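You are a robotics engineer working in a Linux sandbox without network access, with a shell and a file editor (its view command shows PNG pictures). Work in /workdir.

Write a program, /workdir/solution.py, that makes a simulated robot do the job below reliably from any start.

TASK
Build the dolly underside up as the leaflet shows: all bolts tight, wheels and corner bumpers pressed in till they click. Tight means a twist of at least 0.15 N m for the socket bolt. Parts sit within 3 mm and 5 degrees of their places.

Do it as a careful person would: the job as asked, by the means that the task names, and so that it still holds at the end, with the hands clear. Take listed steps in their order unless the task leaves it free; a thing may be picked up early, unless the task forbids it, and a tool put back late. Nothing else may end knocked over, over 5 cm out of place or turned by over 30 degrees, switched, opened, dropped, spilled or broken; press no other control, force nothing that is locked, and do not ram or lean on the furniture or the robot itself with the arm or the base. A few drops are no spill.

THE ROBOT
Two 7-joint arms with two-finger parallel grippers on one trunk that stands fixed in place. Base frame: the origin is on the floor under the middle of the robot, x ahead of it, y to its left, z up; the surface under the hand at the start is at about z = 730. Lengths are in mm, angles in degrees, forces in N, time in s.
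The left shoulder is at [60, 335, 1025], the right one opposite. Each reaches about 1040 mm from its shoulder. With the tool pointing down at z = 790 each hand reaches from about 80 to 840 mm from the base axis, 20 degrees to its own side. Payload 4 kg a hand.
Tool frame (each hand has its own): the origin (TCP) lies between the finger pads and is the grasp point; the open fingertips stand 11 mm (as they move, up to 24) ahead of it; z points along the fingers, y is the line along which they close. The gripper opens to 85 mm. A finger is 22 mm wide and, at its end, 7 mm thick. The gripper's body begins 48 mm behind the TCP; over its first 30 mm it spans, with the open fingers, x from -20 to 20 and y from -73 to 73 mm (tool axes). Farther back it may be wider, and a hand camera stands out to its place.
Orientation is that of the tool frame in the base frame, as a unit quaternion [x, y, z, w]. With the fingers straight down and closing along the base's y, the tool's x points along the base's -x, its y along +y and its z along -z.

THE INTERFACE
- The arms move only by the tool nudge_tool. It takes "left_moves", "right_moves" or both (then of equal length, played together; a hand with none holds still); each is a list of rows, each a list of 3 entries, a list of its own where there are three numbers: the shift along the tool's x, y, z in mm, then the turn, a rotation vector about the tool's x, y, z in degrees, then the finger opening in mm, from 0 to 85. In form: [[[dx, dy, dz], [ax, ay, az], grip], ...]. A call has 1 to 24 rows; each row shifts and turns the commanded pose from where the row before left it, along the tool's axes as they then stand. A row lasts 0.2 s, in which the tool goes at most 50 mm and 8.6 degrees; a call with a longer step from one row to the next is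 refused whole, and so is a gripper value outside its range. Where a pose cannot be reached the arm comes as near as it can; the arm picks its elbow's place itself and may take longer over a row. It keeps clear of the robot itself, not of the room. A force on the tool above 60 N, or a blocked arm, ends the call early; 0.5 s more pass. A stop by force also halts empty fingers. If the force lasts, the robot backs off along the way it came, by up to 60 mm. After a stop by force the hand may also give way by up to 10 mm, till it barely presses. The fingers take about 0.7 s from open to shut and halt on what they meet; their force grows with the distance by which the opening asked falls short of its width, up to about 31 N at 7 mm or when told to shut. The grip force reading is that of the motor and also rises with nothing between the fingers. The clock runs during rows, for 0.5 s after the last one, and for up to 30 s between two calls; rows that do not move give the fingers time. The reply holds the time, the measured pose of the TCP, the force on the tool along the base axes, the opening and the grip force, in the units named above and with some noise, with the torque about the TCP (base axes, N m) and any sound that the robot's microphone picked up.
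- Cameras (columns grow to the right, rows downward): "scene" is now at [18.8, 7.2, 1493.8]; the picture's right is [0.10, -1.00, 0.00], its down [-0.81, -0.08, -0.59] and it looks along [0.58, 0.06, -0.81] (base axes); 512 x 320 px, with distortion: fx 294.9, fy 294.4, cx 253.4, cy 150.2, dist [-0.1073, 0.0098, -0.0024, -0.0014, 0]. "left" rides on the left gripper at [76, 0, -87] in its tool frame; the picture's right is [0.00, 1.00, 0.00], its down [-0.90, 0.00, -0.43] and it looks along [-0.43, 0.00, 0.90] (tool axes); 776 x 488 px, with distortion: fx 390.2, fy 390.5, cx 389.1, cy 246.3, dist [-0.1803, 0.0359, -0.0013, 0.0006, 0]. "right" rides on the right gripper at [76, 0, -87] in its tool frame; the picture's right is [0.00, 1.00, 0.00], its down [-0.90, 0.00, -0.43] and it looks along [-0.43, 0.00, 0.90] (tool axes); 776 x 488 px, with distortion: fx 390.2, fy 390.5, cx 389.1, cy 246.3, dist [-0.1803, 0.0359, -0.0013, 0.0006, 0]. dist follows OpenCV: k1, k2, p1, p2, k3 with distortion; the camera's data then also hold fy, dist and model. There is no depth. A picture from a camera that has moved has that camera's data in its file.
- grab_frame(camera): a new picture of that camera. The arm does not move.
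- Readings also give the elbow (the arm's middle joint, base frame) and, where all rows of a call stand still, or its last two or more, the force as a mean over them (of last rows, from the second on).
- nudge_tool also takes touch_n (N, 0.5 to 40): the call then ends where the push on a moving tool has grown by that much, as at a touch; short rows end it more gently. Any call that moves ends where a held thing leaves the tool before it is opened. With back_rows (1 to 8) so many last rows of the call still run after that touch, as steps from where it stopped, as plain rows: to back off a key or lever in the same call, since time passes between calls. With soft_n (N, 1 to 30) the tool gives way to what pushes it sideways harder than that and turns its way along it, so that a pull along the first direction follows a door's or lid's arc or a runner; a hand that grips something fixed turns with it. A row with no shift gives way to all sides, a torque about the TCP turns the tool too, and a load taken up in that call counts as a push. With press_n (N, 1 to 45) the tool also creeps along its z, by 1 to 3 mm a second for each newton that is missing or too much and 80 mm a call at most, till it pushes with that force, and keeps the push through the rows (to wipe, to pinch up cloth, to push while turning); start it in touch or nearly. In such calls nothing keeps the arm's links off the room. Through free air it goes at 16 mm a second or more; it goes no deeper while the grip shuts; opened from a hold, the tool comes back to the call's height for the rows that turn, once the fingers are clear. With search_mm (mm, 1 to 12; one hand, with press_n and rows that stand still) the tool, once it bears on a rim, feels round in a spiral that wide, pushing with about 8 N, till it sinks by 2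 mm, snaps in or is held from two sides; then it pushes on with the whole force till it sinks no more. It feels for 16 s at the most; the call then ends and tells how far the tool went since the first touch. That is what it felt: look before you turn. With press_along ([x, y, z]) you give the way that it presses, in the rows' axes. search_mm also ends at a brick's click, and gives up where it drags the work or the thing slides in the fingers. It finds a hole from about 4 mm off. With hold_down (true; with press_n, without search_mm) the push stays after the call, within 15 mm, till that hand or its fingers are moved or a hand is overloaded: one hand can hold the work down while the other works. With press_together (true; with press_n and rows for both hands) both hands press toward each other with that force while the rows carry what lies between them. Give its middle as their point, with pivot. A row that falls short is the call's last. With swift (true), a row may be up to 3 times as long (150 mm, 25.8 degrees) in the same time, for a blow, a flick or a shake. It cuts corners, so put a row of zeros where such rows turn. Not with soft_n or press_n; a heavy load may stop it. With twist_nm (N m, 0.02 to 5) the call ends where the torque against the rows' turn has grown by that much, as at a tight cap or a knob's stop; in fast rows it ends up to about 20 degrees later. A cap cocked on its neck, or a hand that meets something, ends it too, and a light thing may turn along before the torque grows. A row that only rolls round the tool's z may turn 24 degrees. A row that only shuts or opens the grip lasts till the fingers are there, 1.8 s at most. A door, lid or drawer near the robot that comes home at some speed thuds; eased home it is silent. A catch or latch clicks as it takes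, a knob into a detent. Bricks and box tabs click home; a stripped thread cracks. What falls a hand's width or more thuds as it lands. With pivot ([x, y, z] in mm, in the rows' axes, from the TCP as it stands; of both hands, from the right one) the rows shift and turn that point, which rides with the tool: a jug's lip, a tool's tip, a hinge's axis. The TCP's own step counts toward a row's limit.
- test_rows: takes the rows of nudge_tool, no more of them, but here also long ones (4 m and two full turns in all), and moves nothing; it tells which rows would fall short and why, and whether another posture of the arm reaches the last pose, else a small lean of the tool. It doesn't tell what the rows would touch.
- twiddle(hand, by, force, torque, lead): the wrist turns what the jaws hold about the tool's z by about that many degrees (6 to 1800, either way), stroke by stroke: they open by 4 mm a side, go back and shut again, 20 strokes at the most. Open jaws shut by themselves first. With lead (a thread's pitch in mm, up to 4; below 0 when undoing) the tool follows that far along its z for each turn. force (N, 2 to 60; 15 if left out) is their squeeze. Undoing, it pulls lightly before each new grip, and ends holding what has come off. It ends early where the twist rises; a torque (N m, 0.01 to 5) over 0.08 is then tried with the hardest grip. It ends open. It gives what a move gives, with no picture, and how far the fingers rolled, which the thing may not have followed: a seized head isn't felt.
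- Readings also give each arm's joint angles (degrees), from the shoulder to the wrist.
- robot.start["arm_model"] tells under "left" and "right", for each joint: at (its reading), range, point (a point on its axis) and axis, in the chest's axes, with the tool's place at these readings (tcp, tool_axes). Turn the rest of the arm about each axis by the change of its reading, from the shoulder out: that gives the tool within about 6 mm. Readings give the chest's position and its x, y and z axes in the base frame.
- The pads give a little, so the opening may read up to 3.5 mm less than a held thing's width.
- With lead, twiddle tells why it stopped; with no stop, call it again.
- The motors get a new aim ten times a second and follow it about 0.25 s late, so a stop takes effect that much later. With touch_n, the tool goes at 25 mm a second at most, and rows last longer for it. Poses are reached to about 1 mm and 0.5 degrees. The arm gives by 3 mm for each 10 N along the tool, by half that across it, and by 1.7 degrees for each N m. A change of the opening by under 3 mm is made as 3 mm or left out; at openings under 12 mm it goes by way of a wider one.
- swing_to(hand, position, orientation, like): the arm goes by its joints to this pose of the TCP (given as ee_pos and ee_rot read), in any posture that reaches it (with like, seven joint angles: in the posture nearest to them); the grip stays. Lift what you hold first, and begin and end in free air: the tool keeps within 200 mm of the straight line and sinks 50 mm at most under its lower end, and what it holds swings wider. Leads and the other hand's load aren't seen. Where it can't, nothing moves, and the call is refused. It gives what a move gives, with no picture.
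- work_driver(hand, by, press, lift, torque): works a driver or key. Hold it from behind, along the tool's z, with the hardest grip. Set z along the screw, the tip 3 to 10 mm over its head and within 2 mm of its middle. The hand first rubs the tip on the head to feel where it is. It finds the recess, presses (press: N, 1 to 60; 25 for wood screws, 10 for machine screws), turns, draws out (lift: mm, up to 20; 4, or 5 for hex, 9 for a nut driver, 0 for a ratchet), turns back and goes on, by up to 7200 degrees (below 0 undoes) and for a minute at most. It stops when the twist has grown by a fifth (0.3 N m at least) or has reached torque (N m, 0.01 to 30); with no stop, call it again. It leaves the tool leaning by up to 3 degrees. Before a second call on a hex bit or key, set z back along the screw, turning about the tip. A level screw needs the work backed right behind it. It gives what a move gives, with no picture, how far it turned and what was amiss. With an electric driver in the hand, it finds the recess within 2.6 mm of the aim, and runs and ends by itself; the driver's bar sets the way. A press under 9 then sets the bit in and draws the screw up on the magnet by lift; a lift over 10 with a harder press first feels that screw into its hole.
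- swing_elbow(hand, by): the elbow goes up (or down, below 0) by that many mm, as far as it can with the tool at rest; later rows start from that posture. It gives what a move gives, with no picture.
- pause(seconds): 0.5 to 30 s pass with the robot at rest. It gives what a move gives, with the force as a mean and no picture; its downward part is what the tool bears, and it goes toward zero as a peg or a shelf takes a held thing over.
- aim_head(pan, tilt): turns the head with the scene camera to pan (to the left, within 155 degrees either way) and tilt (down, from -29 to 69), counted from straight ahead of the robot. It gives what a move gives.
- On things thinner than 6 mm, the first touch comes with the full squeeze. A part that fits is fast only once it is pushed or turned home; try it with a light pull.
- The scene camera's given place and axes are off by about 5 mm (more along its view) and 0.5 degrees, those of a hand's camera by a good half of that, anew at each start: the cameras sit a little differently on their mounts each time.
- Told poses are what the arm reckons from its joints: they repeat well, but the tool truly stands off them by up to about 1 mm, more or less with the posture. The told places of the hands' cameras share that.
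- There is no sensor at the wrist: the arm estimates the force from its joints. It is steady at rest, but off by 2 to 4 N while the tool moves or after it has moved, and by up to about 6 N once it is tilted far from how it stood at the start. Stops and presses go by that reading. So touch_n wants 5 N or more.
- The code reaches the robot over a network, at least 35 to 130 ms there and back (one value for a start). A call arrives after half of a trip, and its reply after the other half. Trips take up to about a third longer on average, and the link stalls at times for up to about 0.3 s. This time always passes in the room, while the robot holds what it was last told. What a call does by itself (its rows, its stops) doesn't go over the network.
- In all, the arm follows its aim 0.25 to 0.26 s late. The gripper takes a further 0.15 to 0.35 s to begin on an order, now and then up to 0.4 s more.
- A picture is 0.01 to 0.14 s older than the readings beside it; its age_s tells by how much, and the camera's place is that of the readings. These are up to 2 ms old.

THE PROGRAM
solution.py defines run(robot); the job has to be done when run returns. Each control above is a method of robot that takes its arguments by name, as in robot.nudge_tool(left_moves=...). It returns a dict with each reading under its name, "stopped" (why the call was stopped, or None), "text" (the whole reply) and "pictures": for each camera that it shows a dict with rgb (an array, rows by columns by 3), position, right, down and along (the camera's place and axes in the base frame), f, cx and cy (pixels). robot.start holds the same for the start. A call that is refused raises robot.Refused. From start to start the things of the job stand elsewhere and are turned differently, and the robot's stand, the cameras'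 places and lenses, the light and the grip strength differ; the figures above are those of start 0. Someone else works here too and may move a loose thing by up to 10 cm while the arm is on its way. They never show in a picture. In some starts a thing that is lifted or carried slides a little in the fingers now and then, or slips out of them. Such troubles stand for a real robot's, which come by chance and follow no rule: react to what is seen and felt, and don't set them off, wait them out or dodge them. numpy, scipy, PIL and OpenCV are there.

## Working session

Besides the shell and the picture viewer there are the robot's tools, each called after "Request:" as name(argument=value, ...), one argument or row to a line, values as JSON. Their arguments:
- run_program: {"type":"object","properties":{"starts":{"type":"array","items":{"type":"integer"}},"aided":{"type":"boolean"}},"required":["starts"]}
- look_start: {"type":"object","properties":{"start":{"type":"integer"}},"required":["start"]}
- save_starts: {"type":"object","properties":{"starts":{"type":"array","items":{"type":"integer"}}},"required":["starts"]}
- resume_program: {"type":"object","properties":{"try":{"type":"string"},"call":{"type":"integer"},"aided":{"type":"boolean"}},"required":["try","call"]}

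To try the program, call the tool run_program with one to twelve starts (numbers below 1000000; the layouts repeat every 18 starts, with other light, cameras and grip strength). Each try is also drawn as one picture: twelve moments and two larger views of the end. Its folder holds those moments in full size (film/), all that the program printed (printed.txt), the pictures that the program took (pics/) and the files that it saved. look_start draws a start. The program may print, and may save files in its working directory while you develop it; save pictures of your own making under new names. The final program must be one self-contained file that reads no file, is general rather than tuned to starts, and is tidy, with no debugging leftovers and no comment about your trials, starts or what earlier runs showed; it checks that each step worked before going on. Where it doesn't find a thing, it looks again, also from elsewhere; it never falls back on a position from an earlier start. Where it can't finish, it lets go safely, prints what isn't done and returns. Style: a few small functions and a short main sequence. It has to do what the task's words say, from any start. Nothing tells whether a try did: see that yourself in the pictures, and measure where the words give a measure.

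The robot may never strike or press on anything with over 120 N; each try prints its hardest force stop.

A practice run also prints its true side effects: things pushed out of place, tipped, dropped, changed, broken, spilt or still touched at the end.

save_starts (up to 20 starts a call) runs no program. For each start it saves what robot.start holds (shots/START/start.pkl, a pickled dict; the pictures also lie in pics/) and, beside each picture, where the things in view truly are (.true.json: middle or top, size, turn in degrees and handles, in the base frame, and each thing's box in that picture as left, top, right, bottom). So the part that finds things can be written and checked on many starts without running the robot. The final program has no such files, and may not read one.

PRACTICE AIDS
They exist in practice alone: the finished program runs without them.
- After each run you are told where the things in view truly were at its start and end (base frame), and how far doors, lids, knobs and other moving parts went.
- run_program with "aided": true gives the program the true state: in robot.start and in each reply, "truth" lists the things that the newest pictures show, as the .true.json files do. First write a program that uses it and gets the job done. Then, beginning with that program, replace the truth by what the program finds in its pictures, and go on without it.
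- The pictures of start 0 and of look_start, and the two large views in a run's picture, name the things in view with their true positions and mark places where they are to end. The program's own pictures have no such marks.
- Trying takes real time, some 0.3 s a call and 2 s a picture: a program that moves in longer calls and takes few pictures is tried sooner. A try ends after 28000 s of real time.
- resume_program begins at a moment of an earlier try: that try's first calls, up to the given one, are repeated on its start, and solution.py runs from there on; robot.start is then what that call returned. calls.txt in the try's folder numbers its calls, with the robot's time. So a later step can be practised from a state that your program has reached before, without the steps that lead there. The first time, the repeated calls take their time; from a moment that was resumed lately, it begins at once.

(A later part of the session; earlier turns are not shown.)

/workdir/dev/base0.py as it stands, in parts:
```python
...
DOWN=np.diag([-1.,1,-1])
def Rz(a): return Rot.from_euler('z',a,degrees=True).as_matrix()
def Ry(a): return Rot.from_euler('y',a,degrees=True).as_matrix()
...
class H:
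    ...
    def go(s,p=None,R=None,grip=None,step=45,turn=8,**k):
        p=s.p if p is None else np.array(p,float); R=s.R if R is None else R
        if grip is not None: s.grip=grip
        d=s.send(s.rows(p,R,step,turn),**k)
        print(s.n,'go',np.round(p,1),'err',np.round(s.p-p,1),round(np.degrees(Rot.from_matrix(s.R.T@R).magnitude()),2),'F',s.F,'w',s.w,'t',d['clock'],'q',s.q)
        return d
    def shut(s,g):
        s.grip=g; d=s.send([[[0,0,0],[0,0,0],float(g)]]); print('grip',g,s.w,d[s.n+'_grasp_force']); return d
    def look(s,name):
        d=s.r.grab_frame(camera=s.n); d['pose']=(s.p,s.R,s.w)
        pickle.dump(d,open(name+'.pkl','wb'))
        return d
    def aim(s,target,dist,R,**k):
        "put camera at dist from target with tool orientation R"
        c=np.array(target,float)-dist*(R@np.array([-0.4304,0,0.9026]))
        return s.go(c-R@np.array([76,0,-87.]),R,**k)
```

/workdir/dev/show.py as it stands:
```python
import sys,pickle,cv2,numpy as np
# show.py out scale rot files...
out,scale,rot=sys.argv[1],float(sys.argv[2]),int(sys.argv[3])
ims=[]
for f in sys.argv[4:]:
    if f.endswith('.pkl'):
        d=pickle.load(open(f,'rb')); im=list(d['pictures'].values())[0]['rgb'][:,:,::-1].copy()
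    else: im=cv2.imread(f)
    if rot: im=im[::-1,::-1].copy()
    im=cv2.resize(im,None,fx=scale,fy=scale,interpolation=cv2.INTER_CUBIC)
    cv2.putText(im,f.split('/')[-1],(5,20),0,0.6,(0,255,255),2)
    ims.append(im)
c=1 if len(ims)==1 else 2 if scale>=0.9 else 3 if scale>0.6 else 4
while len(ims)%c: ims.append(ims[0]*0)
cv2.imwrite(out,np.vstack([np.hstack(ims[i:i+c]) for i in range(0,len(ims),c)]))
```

View /workdir/view/a.png

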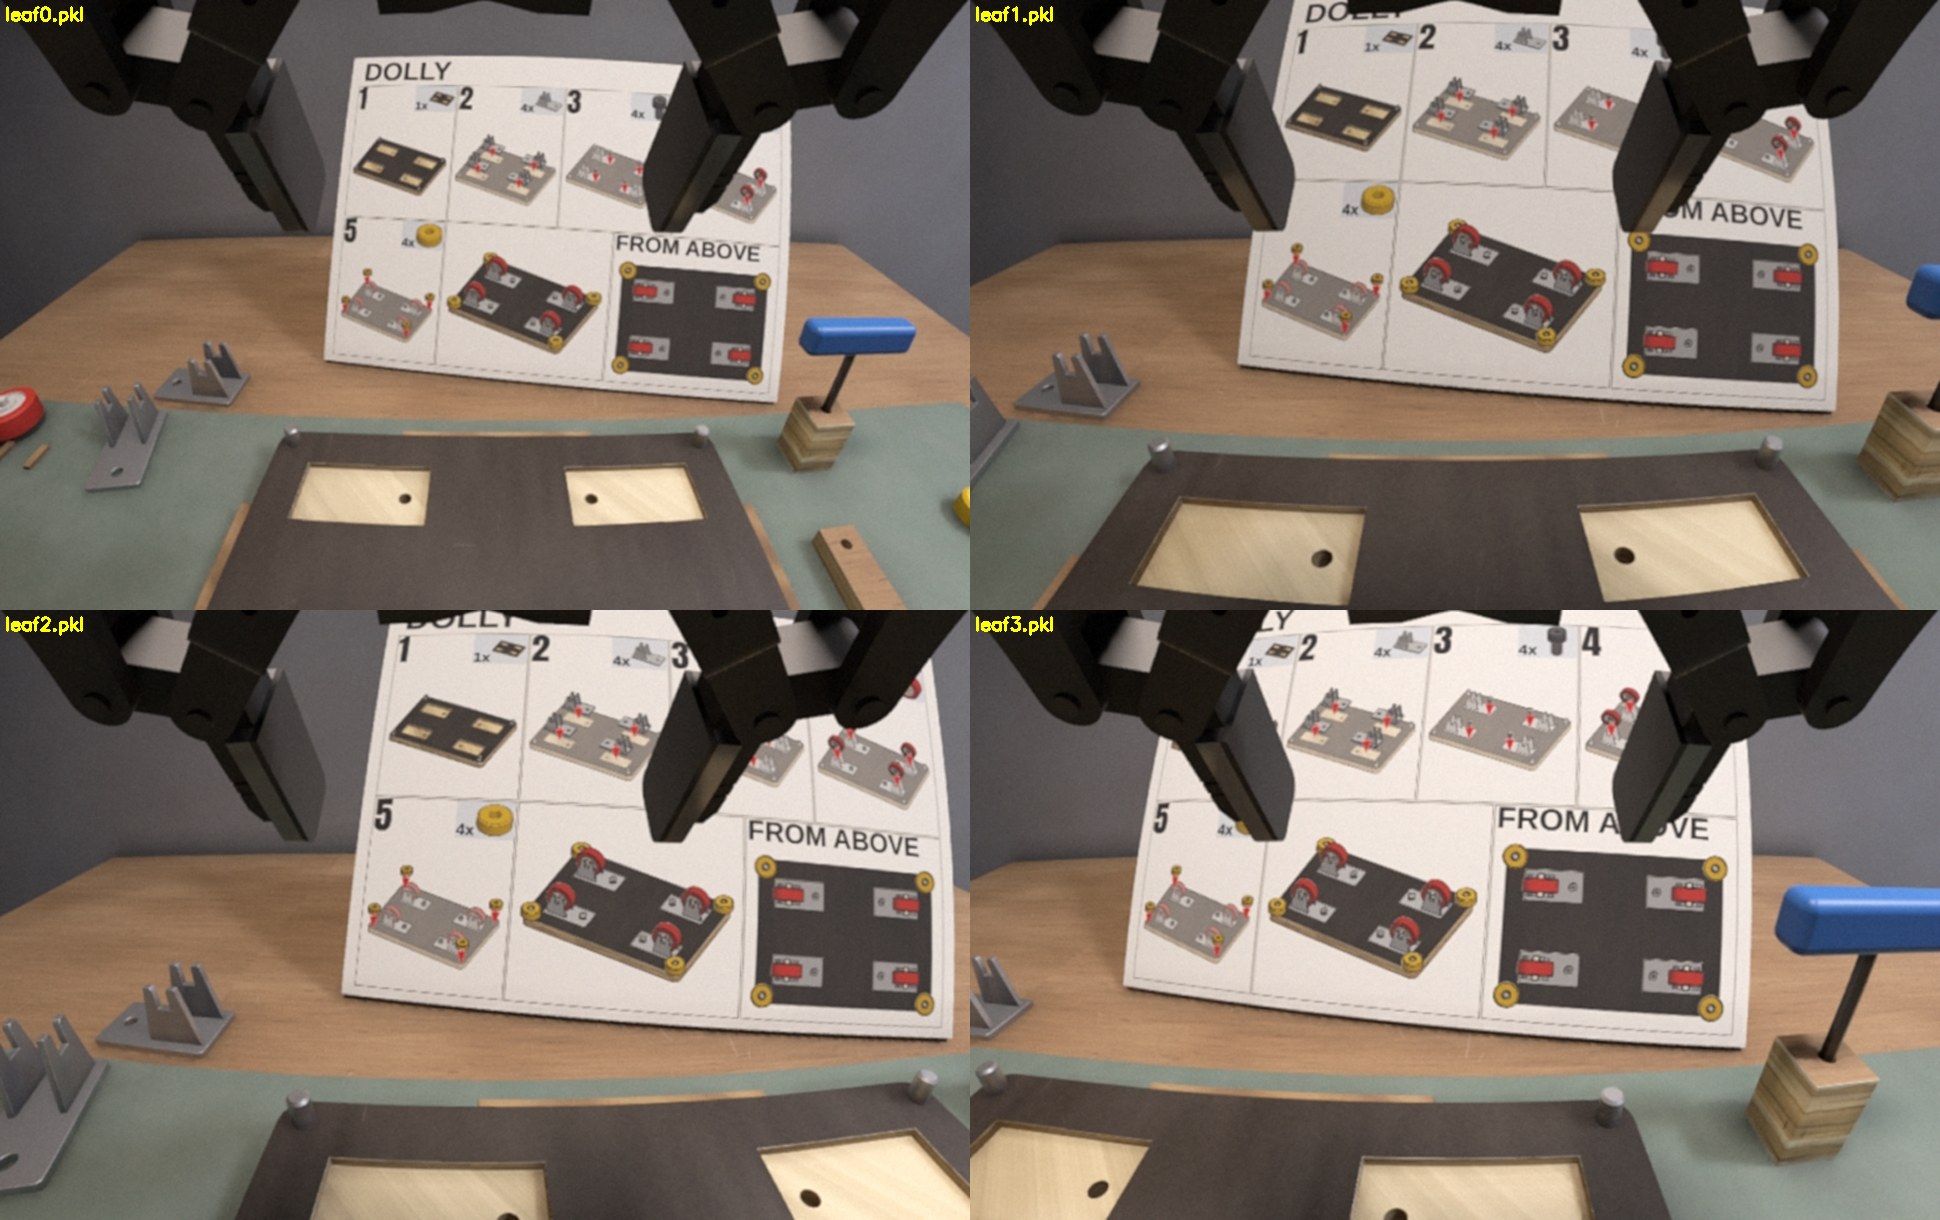

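View /workdir/view/b.png

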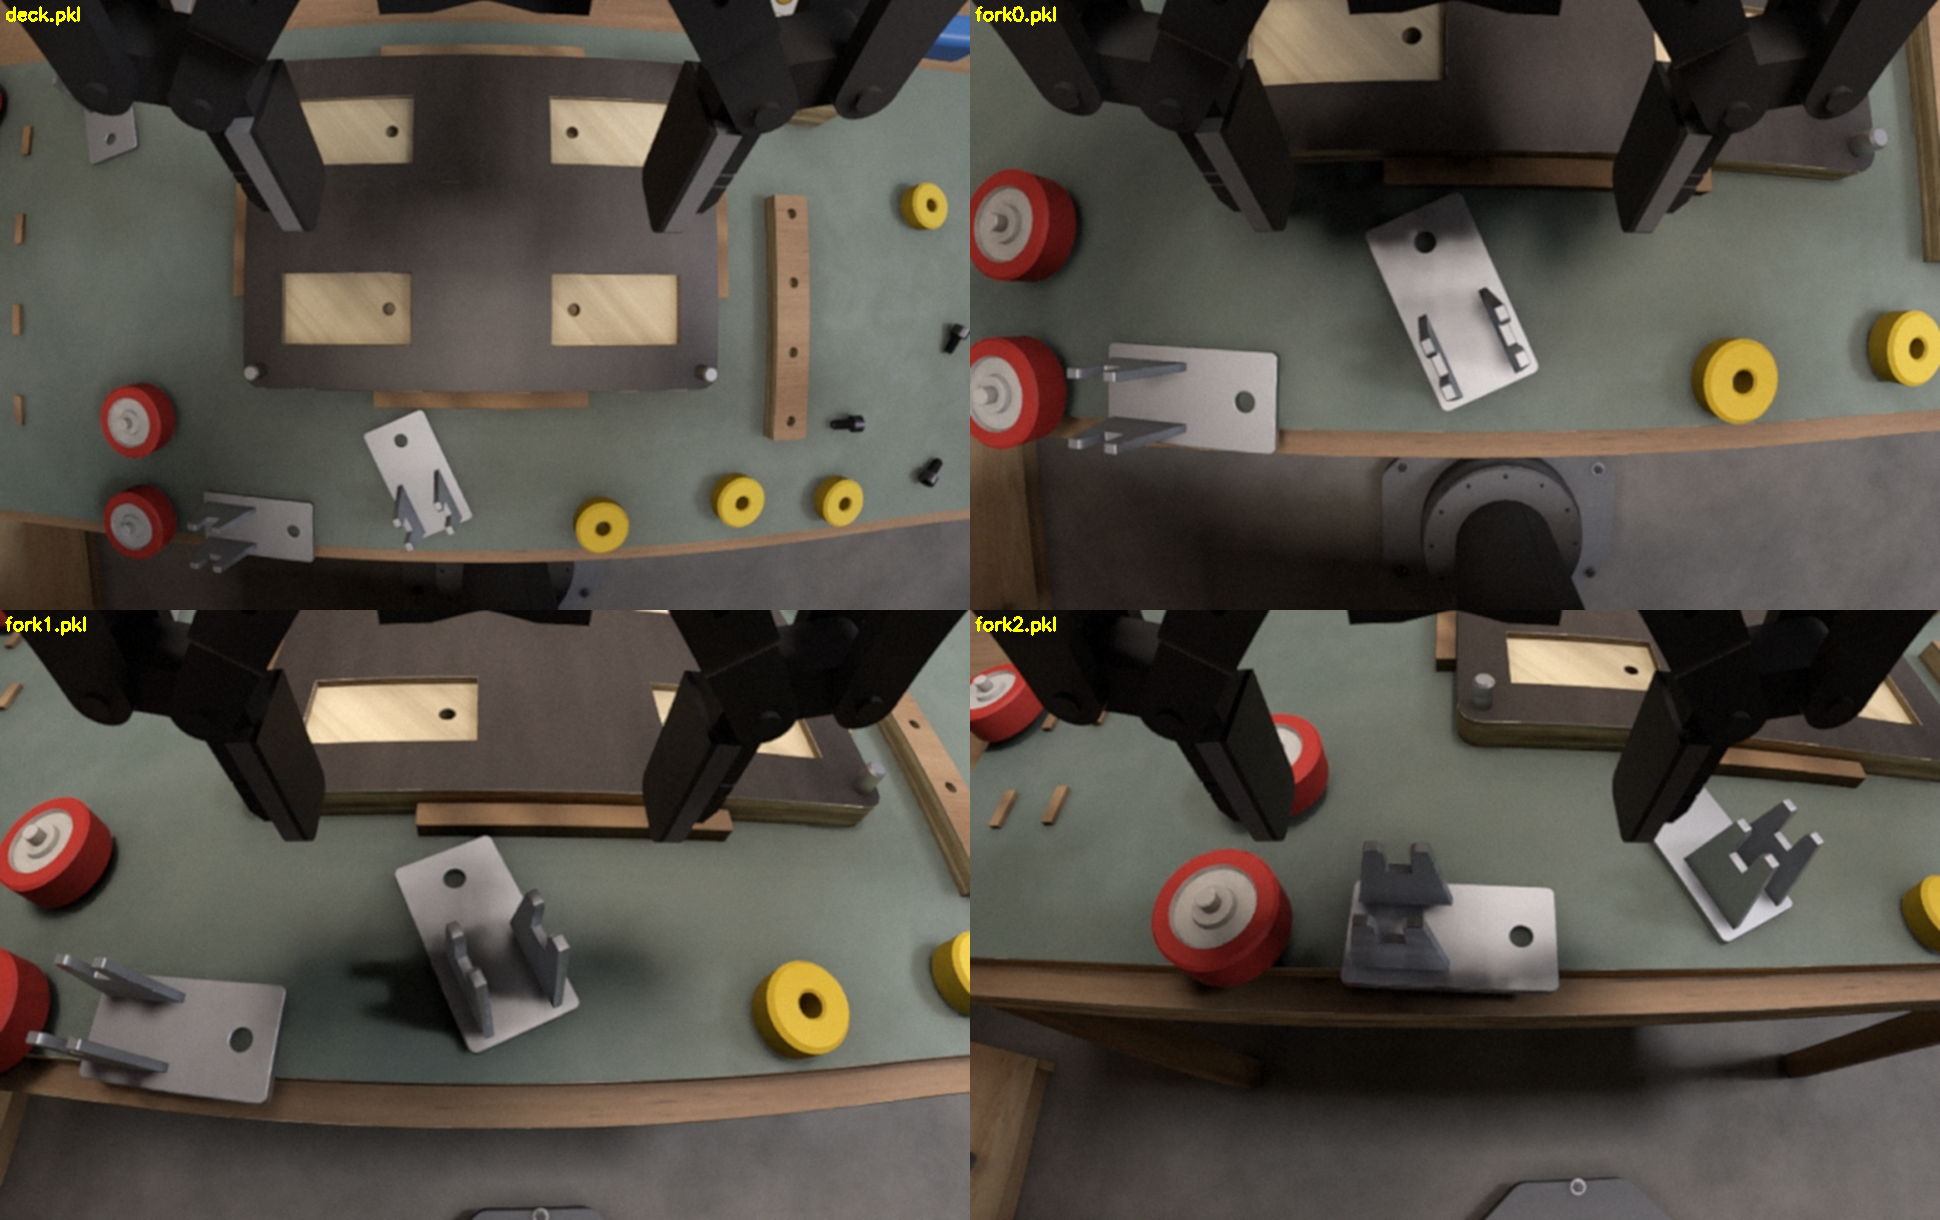

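View /workdir/view/c.png

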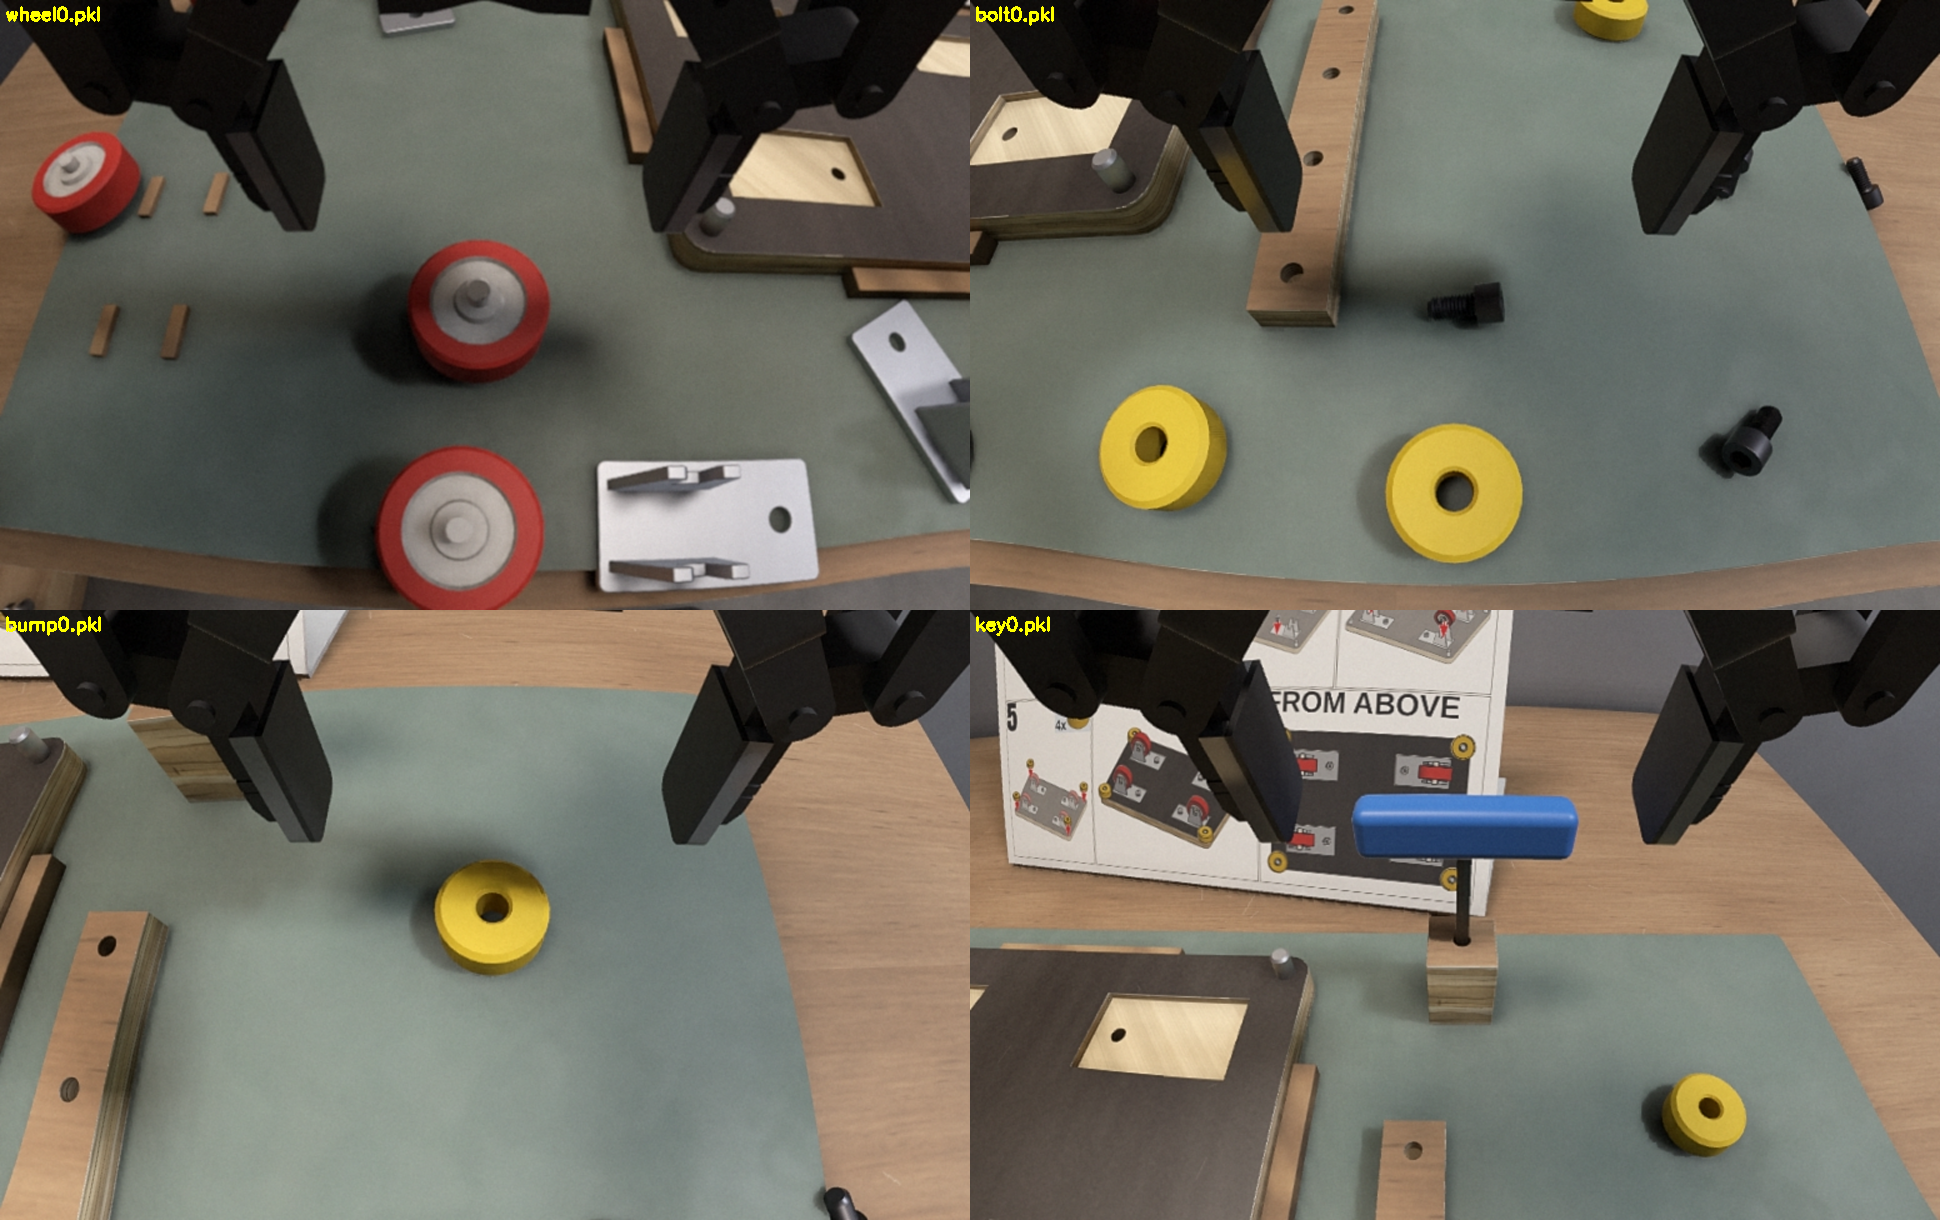

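```bash
cd /workdir; cat > dev/camu.py <<'E'
import numpy as np, cv2, pickle, json
class Cam:
    def __init__(s,p):
        s.rgb=p.get('rgb'); s.c=np.array(p['position'],float)
        R=np.array([p['right'],p['down'],p['along']],float).T
        u,_,vt=np.linalg.svd(R); s.R=u@vt
        s.K=np.array([[p['f'],0,p['cx']],[0,p.get('fy',p['f']),p['cy']],[0,0,1.]]); s.D=np.array(p['dist'],float)
    def proj(s,P):
        Q=(np.asarray(P,float)-s.c)@s.R; x=Q[...,0]/Q[...,2]; y=Q[...,1]/Q[...,2]; r=x*x+y*y
        k1,k2,p1,p2,k3=s.D; g=1+r*(k1+r*(k2+r*k3))
        return np.stack([s.K[0,0]*(x*g+2*p1*x*y+p2*(r+2*x*x))+s.K[0,2], s.K[1,1]*(y*g+p1*(r+2*y*y)+2*p2*x*y)+s.K[1,2]],-1)
    def ray(s,uv):
        uv=np.asarray(uv,float); n=cv2.undistortPointsIter(uv.reshape(-1,1,2),s.K,s.D,None,None,(3,50,1e-9)).reshape(-1,2)
        d=np.c_[n,np.ones(len(n))]@s.R.T; d/=np.linalg.norm(d,axis=1)[:,None]
        return d.reshape(uv.shape[:-1]+(3,))
    def onz(s,uv,z):
        d=s.ray(uv); return s.c+d*((z-s.c[2])/d[...,2])[...,None]
    def ortho(s,o,ex,ey,w,h,res):
        "o centre, ex image right, ey image down"
        a=(np.arange(int(w/res))+.5)*res-w/2; b=(np.arange(int(h/res))+.5)*res-h/2
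        P=np.array(o,float)+a[None,:,None]*np.array(ex)+b[:,None,None]*np.array(ey)
        uv=s.proj(P).astype(np.float32)
        return cv2.remap(s.rgb,uv[...,0],uv[...,1],cv2.INTER_CUBIC)
def load(f):
    d=pickle.load(open(f,'rb')); return Cam(list(d['pictures'].values())[0])
def grid(im,w,h,res,step=10):
    im=im[:,:,::-1].copy()
    for a in np.arange(-(w//2//step)*step,w/2,step):
        x=int(round((a+w/2)/res-.5)); 
        im[::4,x]=(0,255,255) if a else (0,0,255); cv2.putText(im,str(int(a)),(x+2,12),0,.4,(255,255,255),1)
    for b in np.arange(-(h//2//step)*step,h/2,step):
        y=int(round((b+h/2)/res-.5)); im[y,::4]=(0,255,255) if b else (0,0,255); cv2.putText(im,str(int(b)),(2,y-2),0,.4,(255,255,255),1)
    return im
E
cat > dev/m1.py <<'E'
import sys; sys.path.insert(0,'dev')
from camu import *
c=load('runs/004_start0/deck.pkl')
cv2.imwrite('view/a.png',grid(c.ortho([585,50,763],[0,-1,0],[-1,0,0],380,280,.25),380,280,.25,20))
E
python3 dev/m1.py; cat > dev/e2.py <<'E'
def run(robot):
    L=H(robot,'left'); R=H(robot,'right')
    R.go([450,-350,1000],DOWN)
    # finger geometry
    L.go([500,250,950],DOWN)
    for g in (85,60,50,36,30,13,8,0):
        L.shut(g); L.look(f'fing{g}')
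    L.shut(85)
    # fork grasp by ears
    a=24
    ex=np.array([np.cos(np.radians(a)),np.sin(np.radians(a)),0])
    c=np.array([415,92,764.])-ex*20
    Rg=Rz(a)@DOWN
    L.go(c+[0,0,100],Rg,grip=55)
    L.go(c+[0,0,22],Rg); L.look('pre')
    L.shut(0); L.look('held')
    L.go(c+[0,0,150],Rg); L.look('held2')
    P=np.array([520,50,960.])
    L.go(P,DOWN)
    # right camera views of the left hand
    for i,(yaw,pit) in enumerate([(90,-64.5),(60,-64.5),(30,-64.5),(90,-45),(120,-64.5)]):
        Rr=Rz(yaw)@DOWN@Ry(pit)
        R.aim(P+[0,0,-30],190,Rr); R.look(f'side{i}')
    R.aim(P+[0,0,-30],190,Rz(90)@DOWN@Ry(-64.5))
    for i,yaw in enumerate([0,45,90]):
        L.go(P,Rz(yaw)@DOWN); R.look(f'turn{i}')
E
cat dev/base0.py dev/e2.py > solution.py
```

```text
(no output)
```

View /workdir/view/a.png

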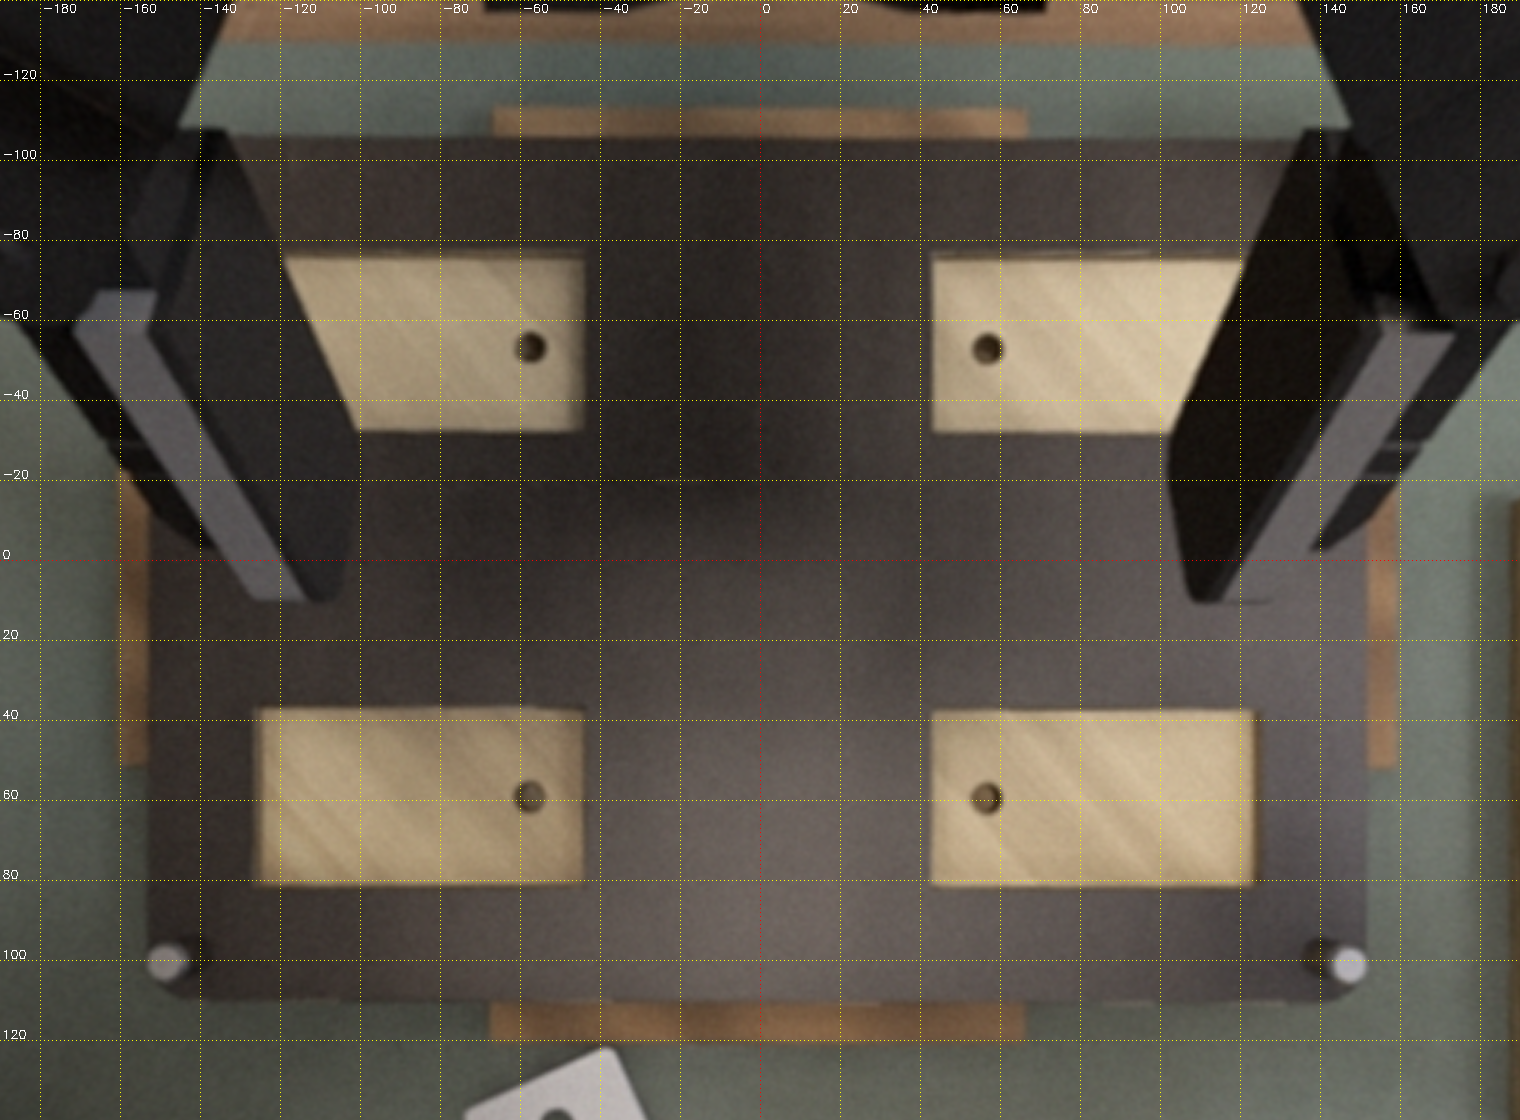

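Request:
run_program(
  starts=[0],
  aided=true,
)

```text
start 0: the program ran to its end; ended at 43 s after 44 calls; force stops 0; side effects: dolly fork0 is still touched; picture: runs/005_start0/film.png
truly, at the start (base frame, mm): castor fork middle [415.0, 92.0, 764.0], turned 24.0 degrees; castor fork middle [373.0, 207.0, 764.0], turned -92.0 degrees; castor fork middle [680.0, 336.0, 764.0], turned -165.0 degrees; castor fork middle [773.0, 322.0, 752.0], turned 87.0 degrees; socket bolt middle [510.0, -406.0, 741.0], turned -141.0 degrees; castor wheel middle [692.0, 465.0, 759.0], turned 12.0 degrees; corner bumper middle [385.0, -217.0, 750.0], turned 158.0 degrees; socket bolt middle [503.0, -329.0, 747.0], turned 99.0 degrees; castor wheel middle [518.0, 484.0, 759.0], turned 113.0 degrees; corner bumper middle [382.0, -31.0, 750.0], turned -9.0 degrees; socket bolt middle [399.0, -311.0, 747.0], turned 3.0 degrees; castor wheel middle [449.0, 289.0, 759.0], turned 3.0 degrees; corner bumper middle [608.0, -296.0, 750.0], turned 159.0 degrees; socket bolt middle [443.0, -220.0, 747.0], turned 39.0 degrees; castor wheel middle [374.0, 294.0, 759.0], turned -54.0 degrees; corner bumper middle [394.0, -130.0, 750.0], turned 83.0 degrees
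truly, at the end (base frame, mm): castor fork middle [519.0, 70.0, 937.0], turned 90.0 degrees; castor fork middle [373.0, 207.0, 764.0], turned -92.0 degrees; castor fork middle [680.0, 336.0, 764.0], turned -165.0 degrees; castor fork middle [773.0, 322.0, 752.0], turned 87.0 degrees; socket bolt middle [510.0, -406.0, 741.0], turned -141.0 degrees; castor wheel middle [692.0, 465.0, 759.0], turned 12.0 degrees; corner bumper middle [385.0, -217.0, 750.0], turned 158.0 degrees; socket bolt middle [503.0, -329.0, 747.0], turned 99.0 degrees; castor wheel middle [518.0, 484.0, 759.0], turned 113.0 degrees; corner bumper middle [382.0, -31.0, 750.0], turned -9.0 degrees; socket bolt middle [399.0, -311.0, 747.0], turned 3.0 degrees; castor wheel middle [449.0, 289.0, 759.0], turned 3.0 degrees; corner bumper middle [608.0, -296.0, 750.0], turned 159.0 degrees; socket bolt middle [443.0, -220.0, 747.0], turned 39.0 degrees; castor wheel middle [374.0, 294.0, 759.0], turned -54.0 degrees; corner bumper middle [394.0, -130.0, 750.0], turned 83.0 degrees
right go [ 450. -350. 1000.] err [-0.7  0.2  0. ] 0.32 F [-0.1  0.4  1.4] w 85.3 t 1.4 q [-43.6  22.4 -55.6  98.2  19.4  69.6 163.2]
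left go [500. 250. 950.] err [-0.2 -0.1 -0.4] 0.16 F [ 1.4 -0.4 -0.2] w 85.3 t 2.6 q [-17.   29.9 -41.1  93.6  21.2  64.5 150.4]
grip 85 85.3 0.1
grip 60 60.5 0.0
grip 50 50.4 0.0
grip 36 36.4 0.1
grip 30 30.2 0.1
grip 13 13.3 0.0
grip 8 8.6 0.0
grip 0 0.0 25.0
grip 85 85.3 0.1
left go [396.7  83.9 864. ] err [-0.3 -0.6  0.2] 0.01 F [ 0.9 -0.7 -1.3] w 55.1 t 17.0 q [ 13.8  32.  -32.1 106.6  22.3  47.7  98.7]
left go [396.7  83.9 786. ] err [-0.2 -0.5 -0.2] 0.23 F [ 0.6 -0.2  1.7] w 55.1 t 18.0 q [ 17.9  40.2 -26.4 110.5  29.   36.   93.2]
grip 0 31.3 30.5
left go [396.7  83.9 914. ] err [-0.   0.3 -0.4] 0.12 F [ 0.2  1.2 -0.6] w 31.3 t 21.4 q [ 11.6  27.4 -34.5 102.9  18.4  55.3 102.3]
left go [520.  50. 960.] err [0.4 0.  0.8] 0.28 F [-0.8  0.9 -3.7] w 31.3 t 22.9 q [ 11.   40.2 -38.6  72.8  24.7  74.9 130.9]
right go [520.  -28.7 961.2] err [-11.  -54.8   4.4] 18.32 F [-0.5  2.1  1.5] w 85.3 t 26.5 q [ -21.1  111.9 -146.   110.2   92.1   93.3  175.3]
right go [480.6 -18.2 961.2] err [-0.6 -0.5  0.3] 0.15 F [0.1 1.5 0.2] w 85.3 t 27.9 q [ -19.6  109.8 -127.6  133.9  124.1   81.7  142.7]
right go [451.8  10.6 961.2] err [-0.1 -0.   0.8] 0.39 F [0.  1.9 2. ] w 85.3 t 29.9 q [   6.9   85.3 -102.3  140.6  141.1  117.1   81.3]
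right go [520.  -13.8 985.7] err [ 0.1 -0.5 -1.4] 0.51 F [-0.2  2.2  0.1] w 85.3 t 34.6 q [-13.3  37.2 -40.1  93.9 151.1 -44.5  91.1]
right go [559.4 -18.2 961.2] err [-0.1  0.2  0.9] 0.32 F [-0.3  1.9  0.6] w 85.3 t 36.4 q [ -8.6  65.4 -39.8  56.5 154.  -84.5 110.3]
right go [520.  -28.7 961.2] err [ 0.3 -0.4 -0.5] 0.19 F [ 1.4  2.  -0.4] w 85.3 t 38.0 q [-24.6  49.6 -44.1 101.6 129.1 -42.9 124.6]
left go [520.  50. 960.] err [0.1 0.  0.6] 0.43 F [ 0.7  0.8 -2. ] w 31.3 t 38.8 q [ 11.5  40.3 -38.3  72.7  24.9  75.2 130.6]
left go [520.  50. 960.] err [ 0.2 -0.3 -0.3] 0.18 F [ 1.1  0.  -1.3] w 31.3 t 40.7 q [ 16.3  38.1 -27.8  72.8  17.4  73.4  91.1]
left go [520.  50. 960.] err [-0.2 -0.1 -0.3] 0.38 F [ 2.  -0.1  0.6] w 31.3 t 42.7 q [ 21.6  36.3 -17.2  73.3  10.3  72.   51.3]
```

```bash
cd /workdir/runs/005_start0; python3 ../../dev/show.py ../../view/a.png 1.2 1 held.pkl turn0.pkl turn1.pkl turn2.pkl; python3 ../../dev/show.py ../../view/b.png 0.62 1 fing85.pkl fing50.pkl fing36.pkl fing13.pkl fing0.pkl pre.pkl
```

```text
(no output)
```

View /workdir/view/a.png

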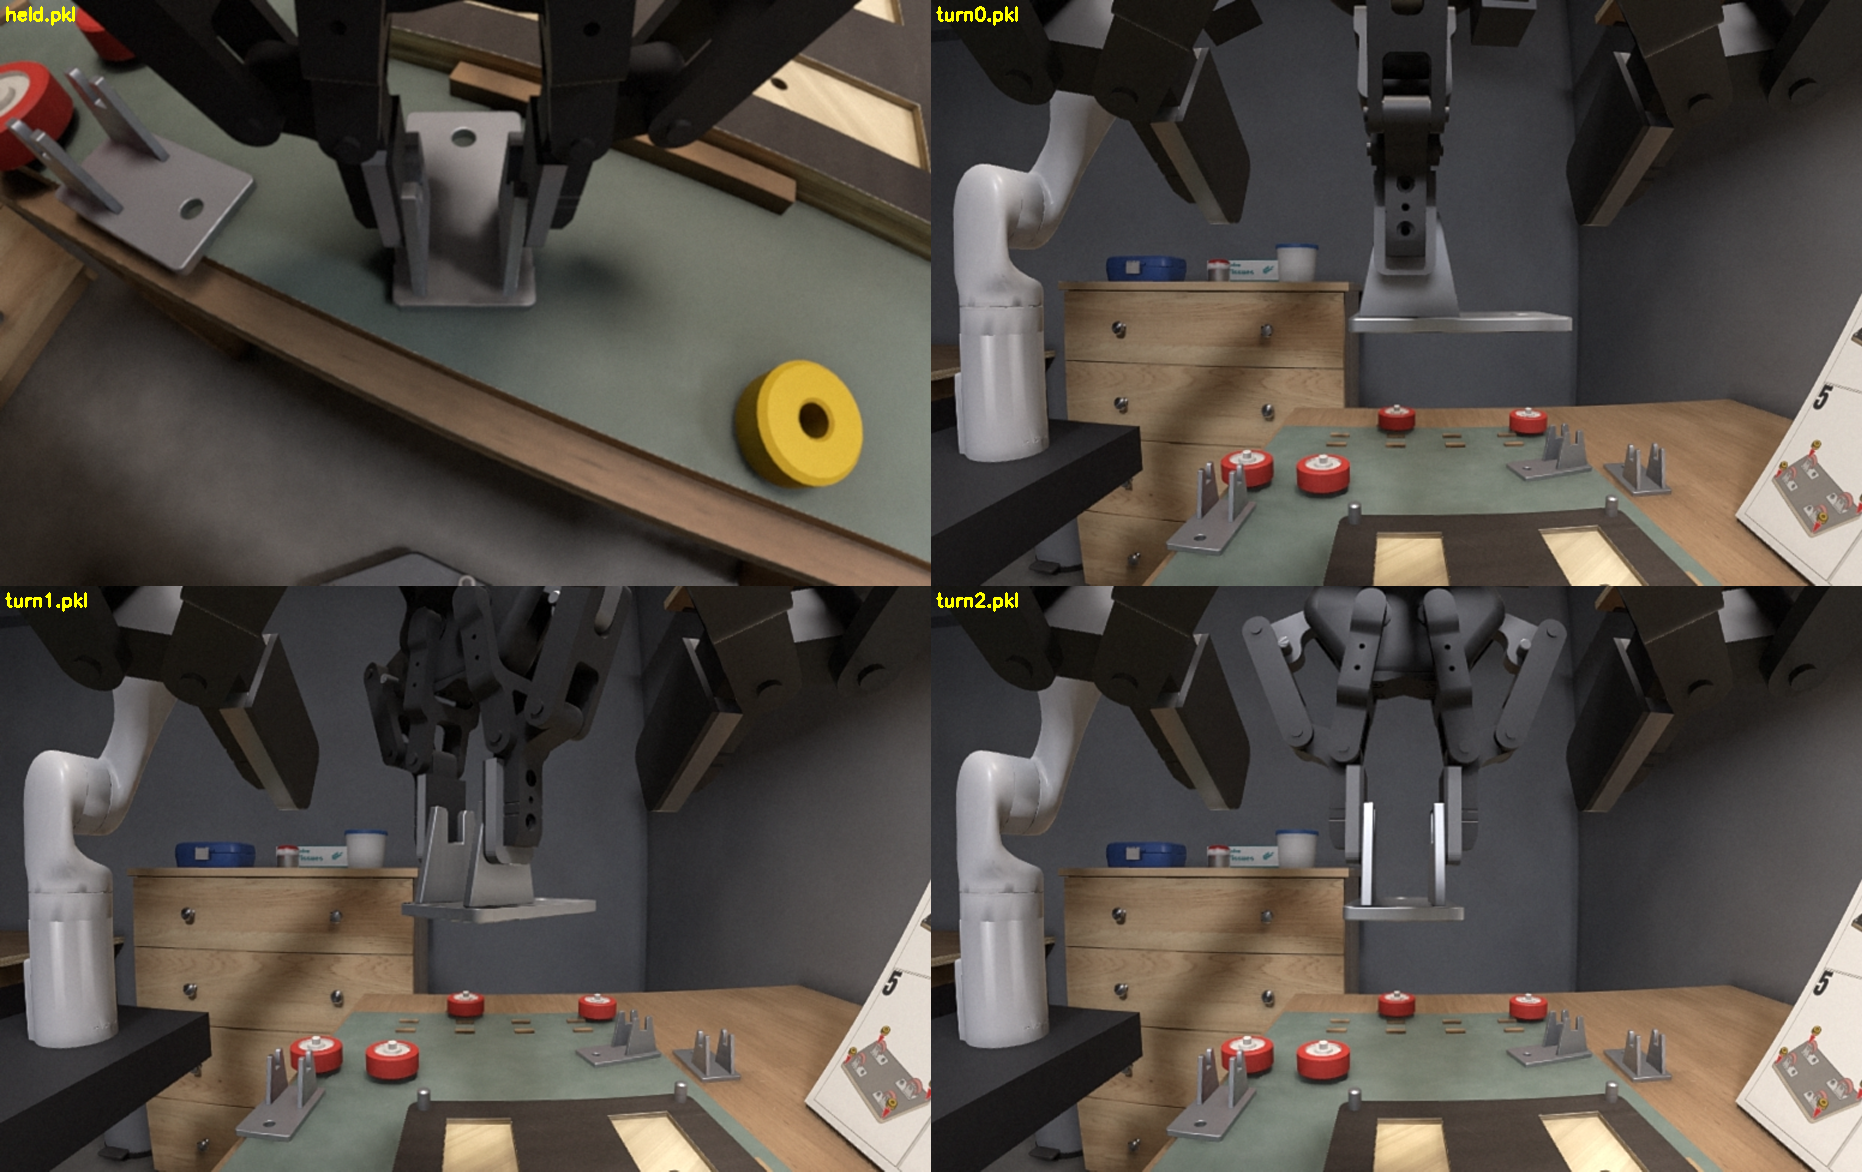

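View /workdir/view/b.png

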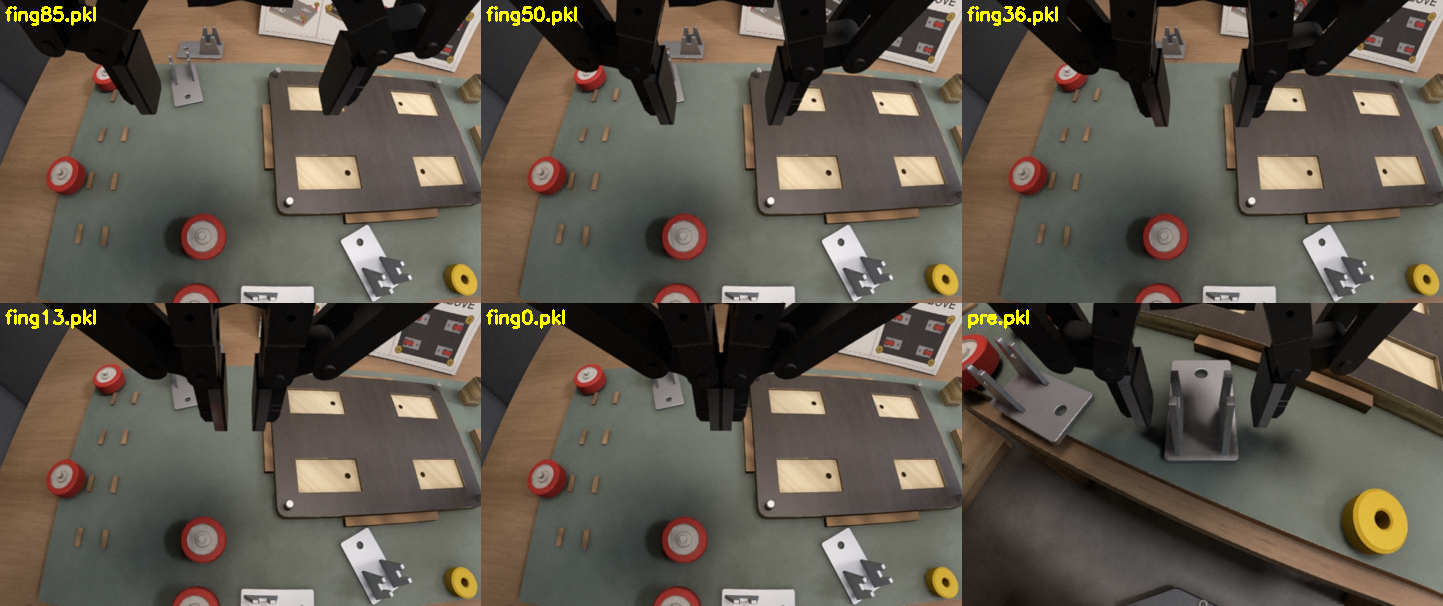

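```bash
cd /workdir; cat > dev/m1.py <<'E'
import sys; sys.path.insert(0,'dev')
from camu import *
r=.125
c=load('runs/005_start0/turn0.pkl')
a=grid(c.ortho([540,34,950],[1,0,0],[0,0,-1],110,80,r),110,80,r,5)
c=load('runs/005_start0/turn2.pkl')
b=grid(c.ortho([520,32,950],[1,0,0],[0,0,-1],110,80,r),110,80,r,5)
c=load('runs/004_start0/wheel0.pkl')
d=grid(c.ortho([373,207,746],[0,-1,0],[-1,0,0],110,80,r),110,80,r,5)
c=load('runs/004_start0/fork2.pkl')
e=grid(c.ortho([373-13,207,766],[0,-1,0],[0,0,-1],110,80,r),110,80,r,5)
cv2.imwrite('view/a.png',np.vstack([np.hstack([a,b]),np.hstack([d,e])]))
E
python3 dev/m1.py
```

```text
(no output)
```

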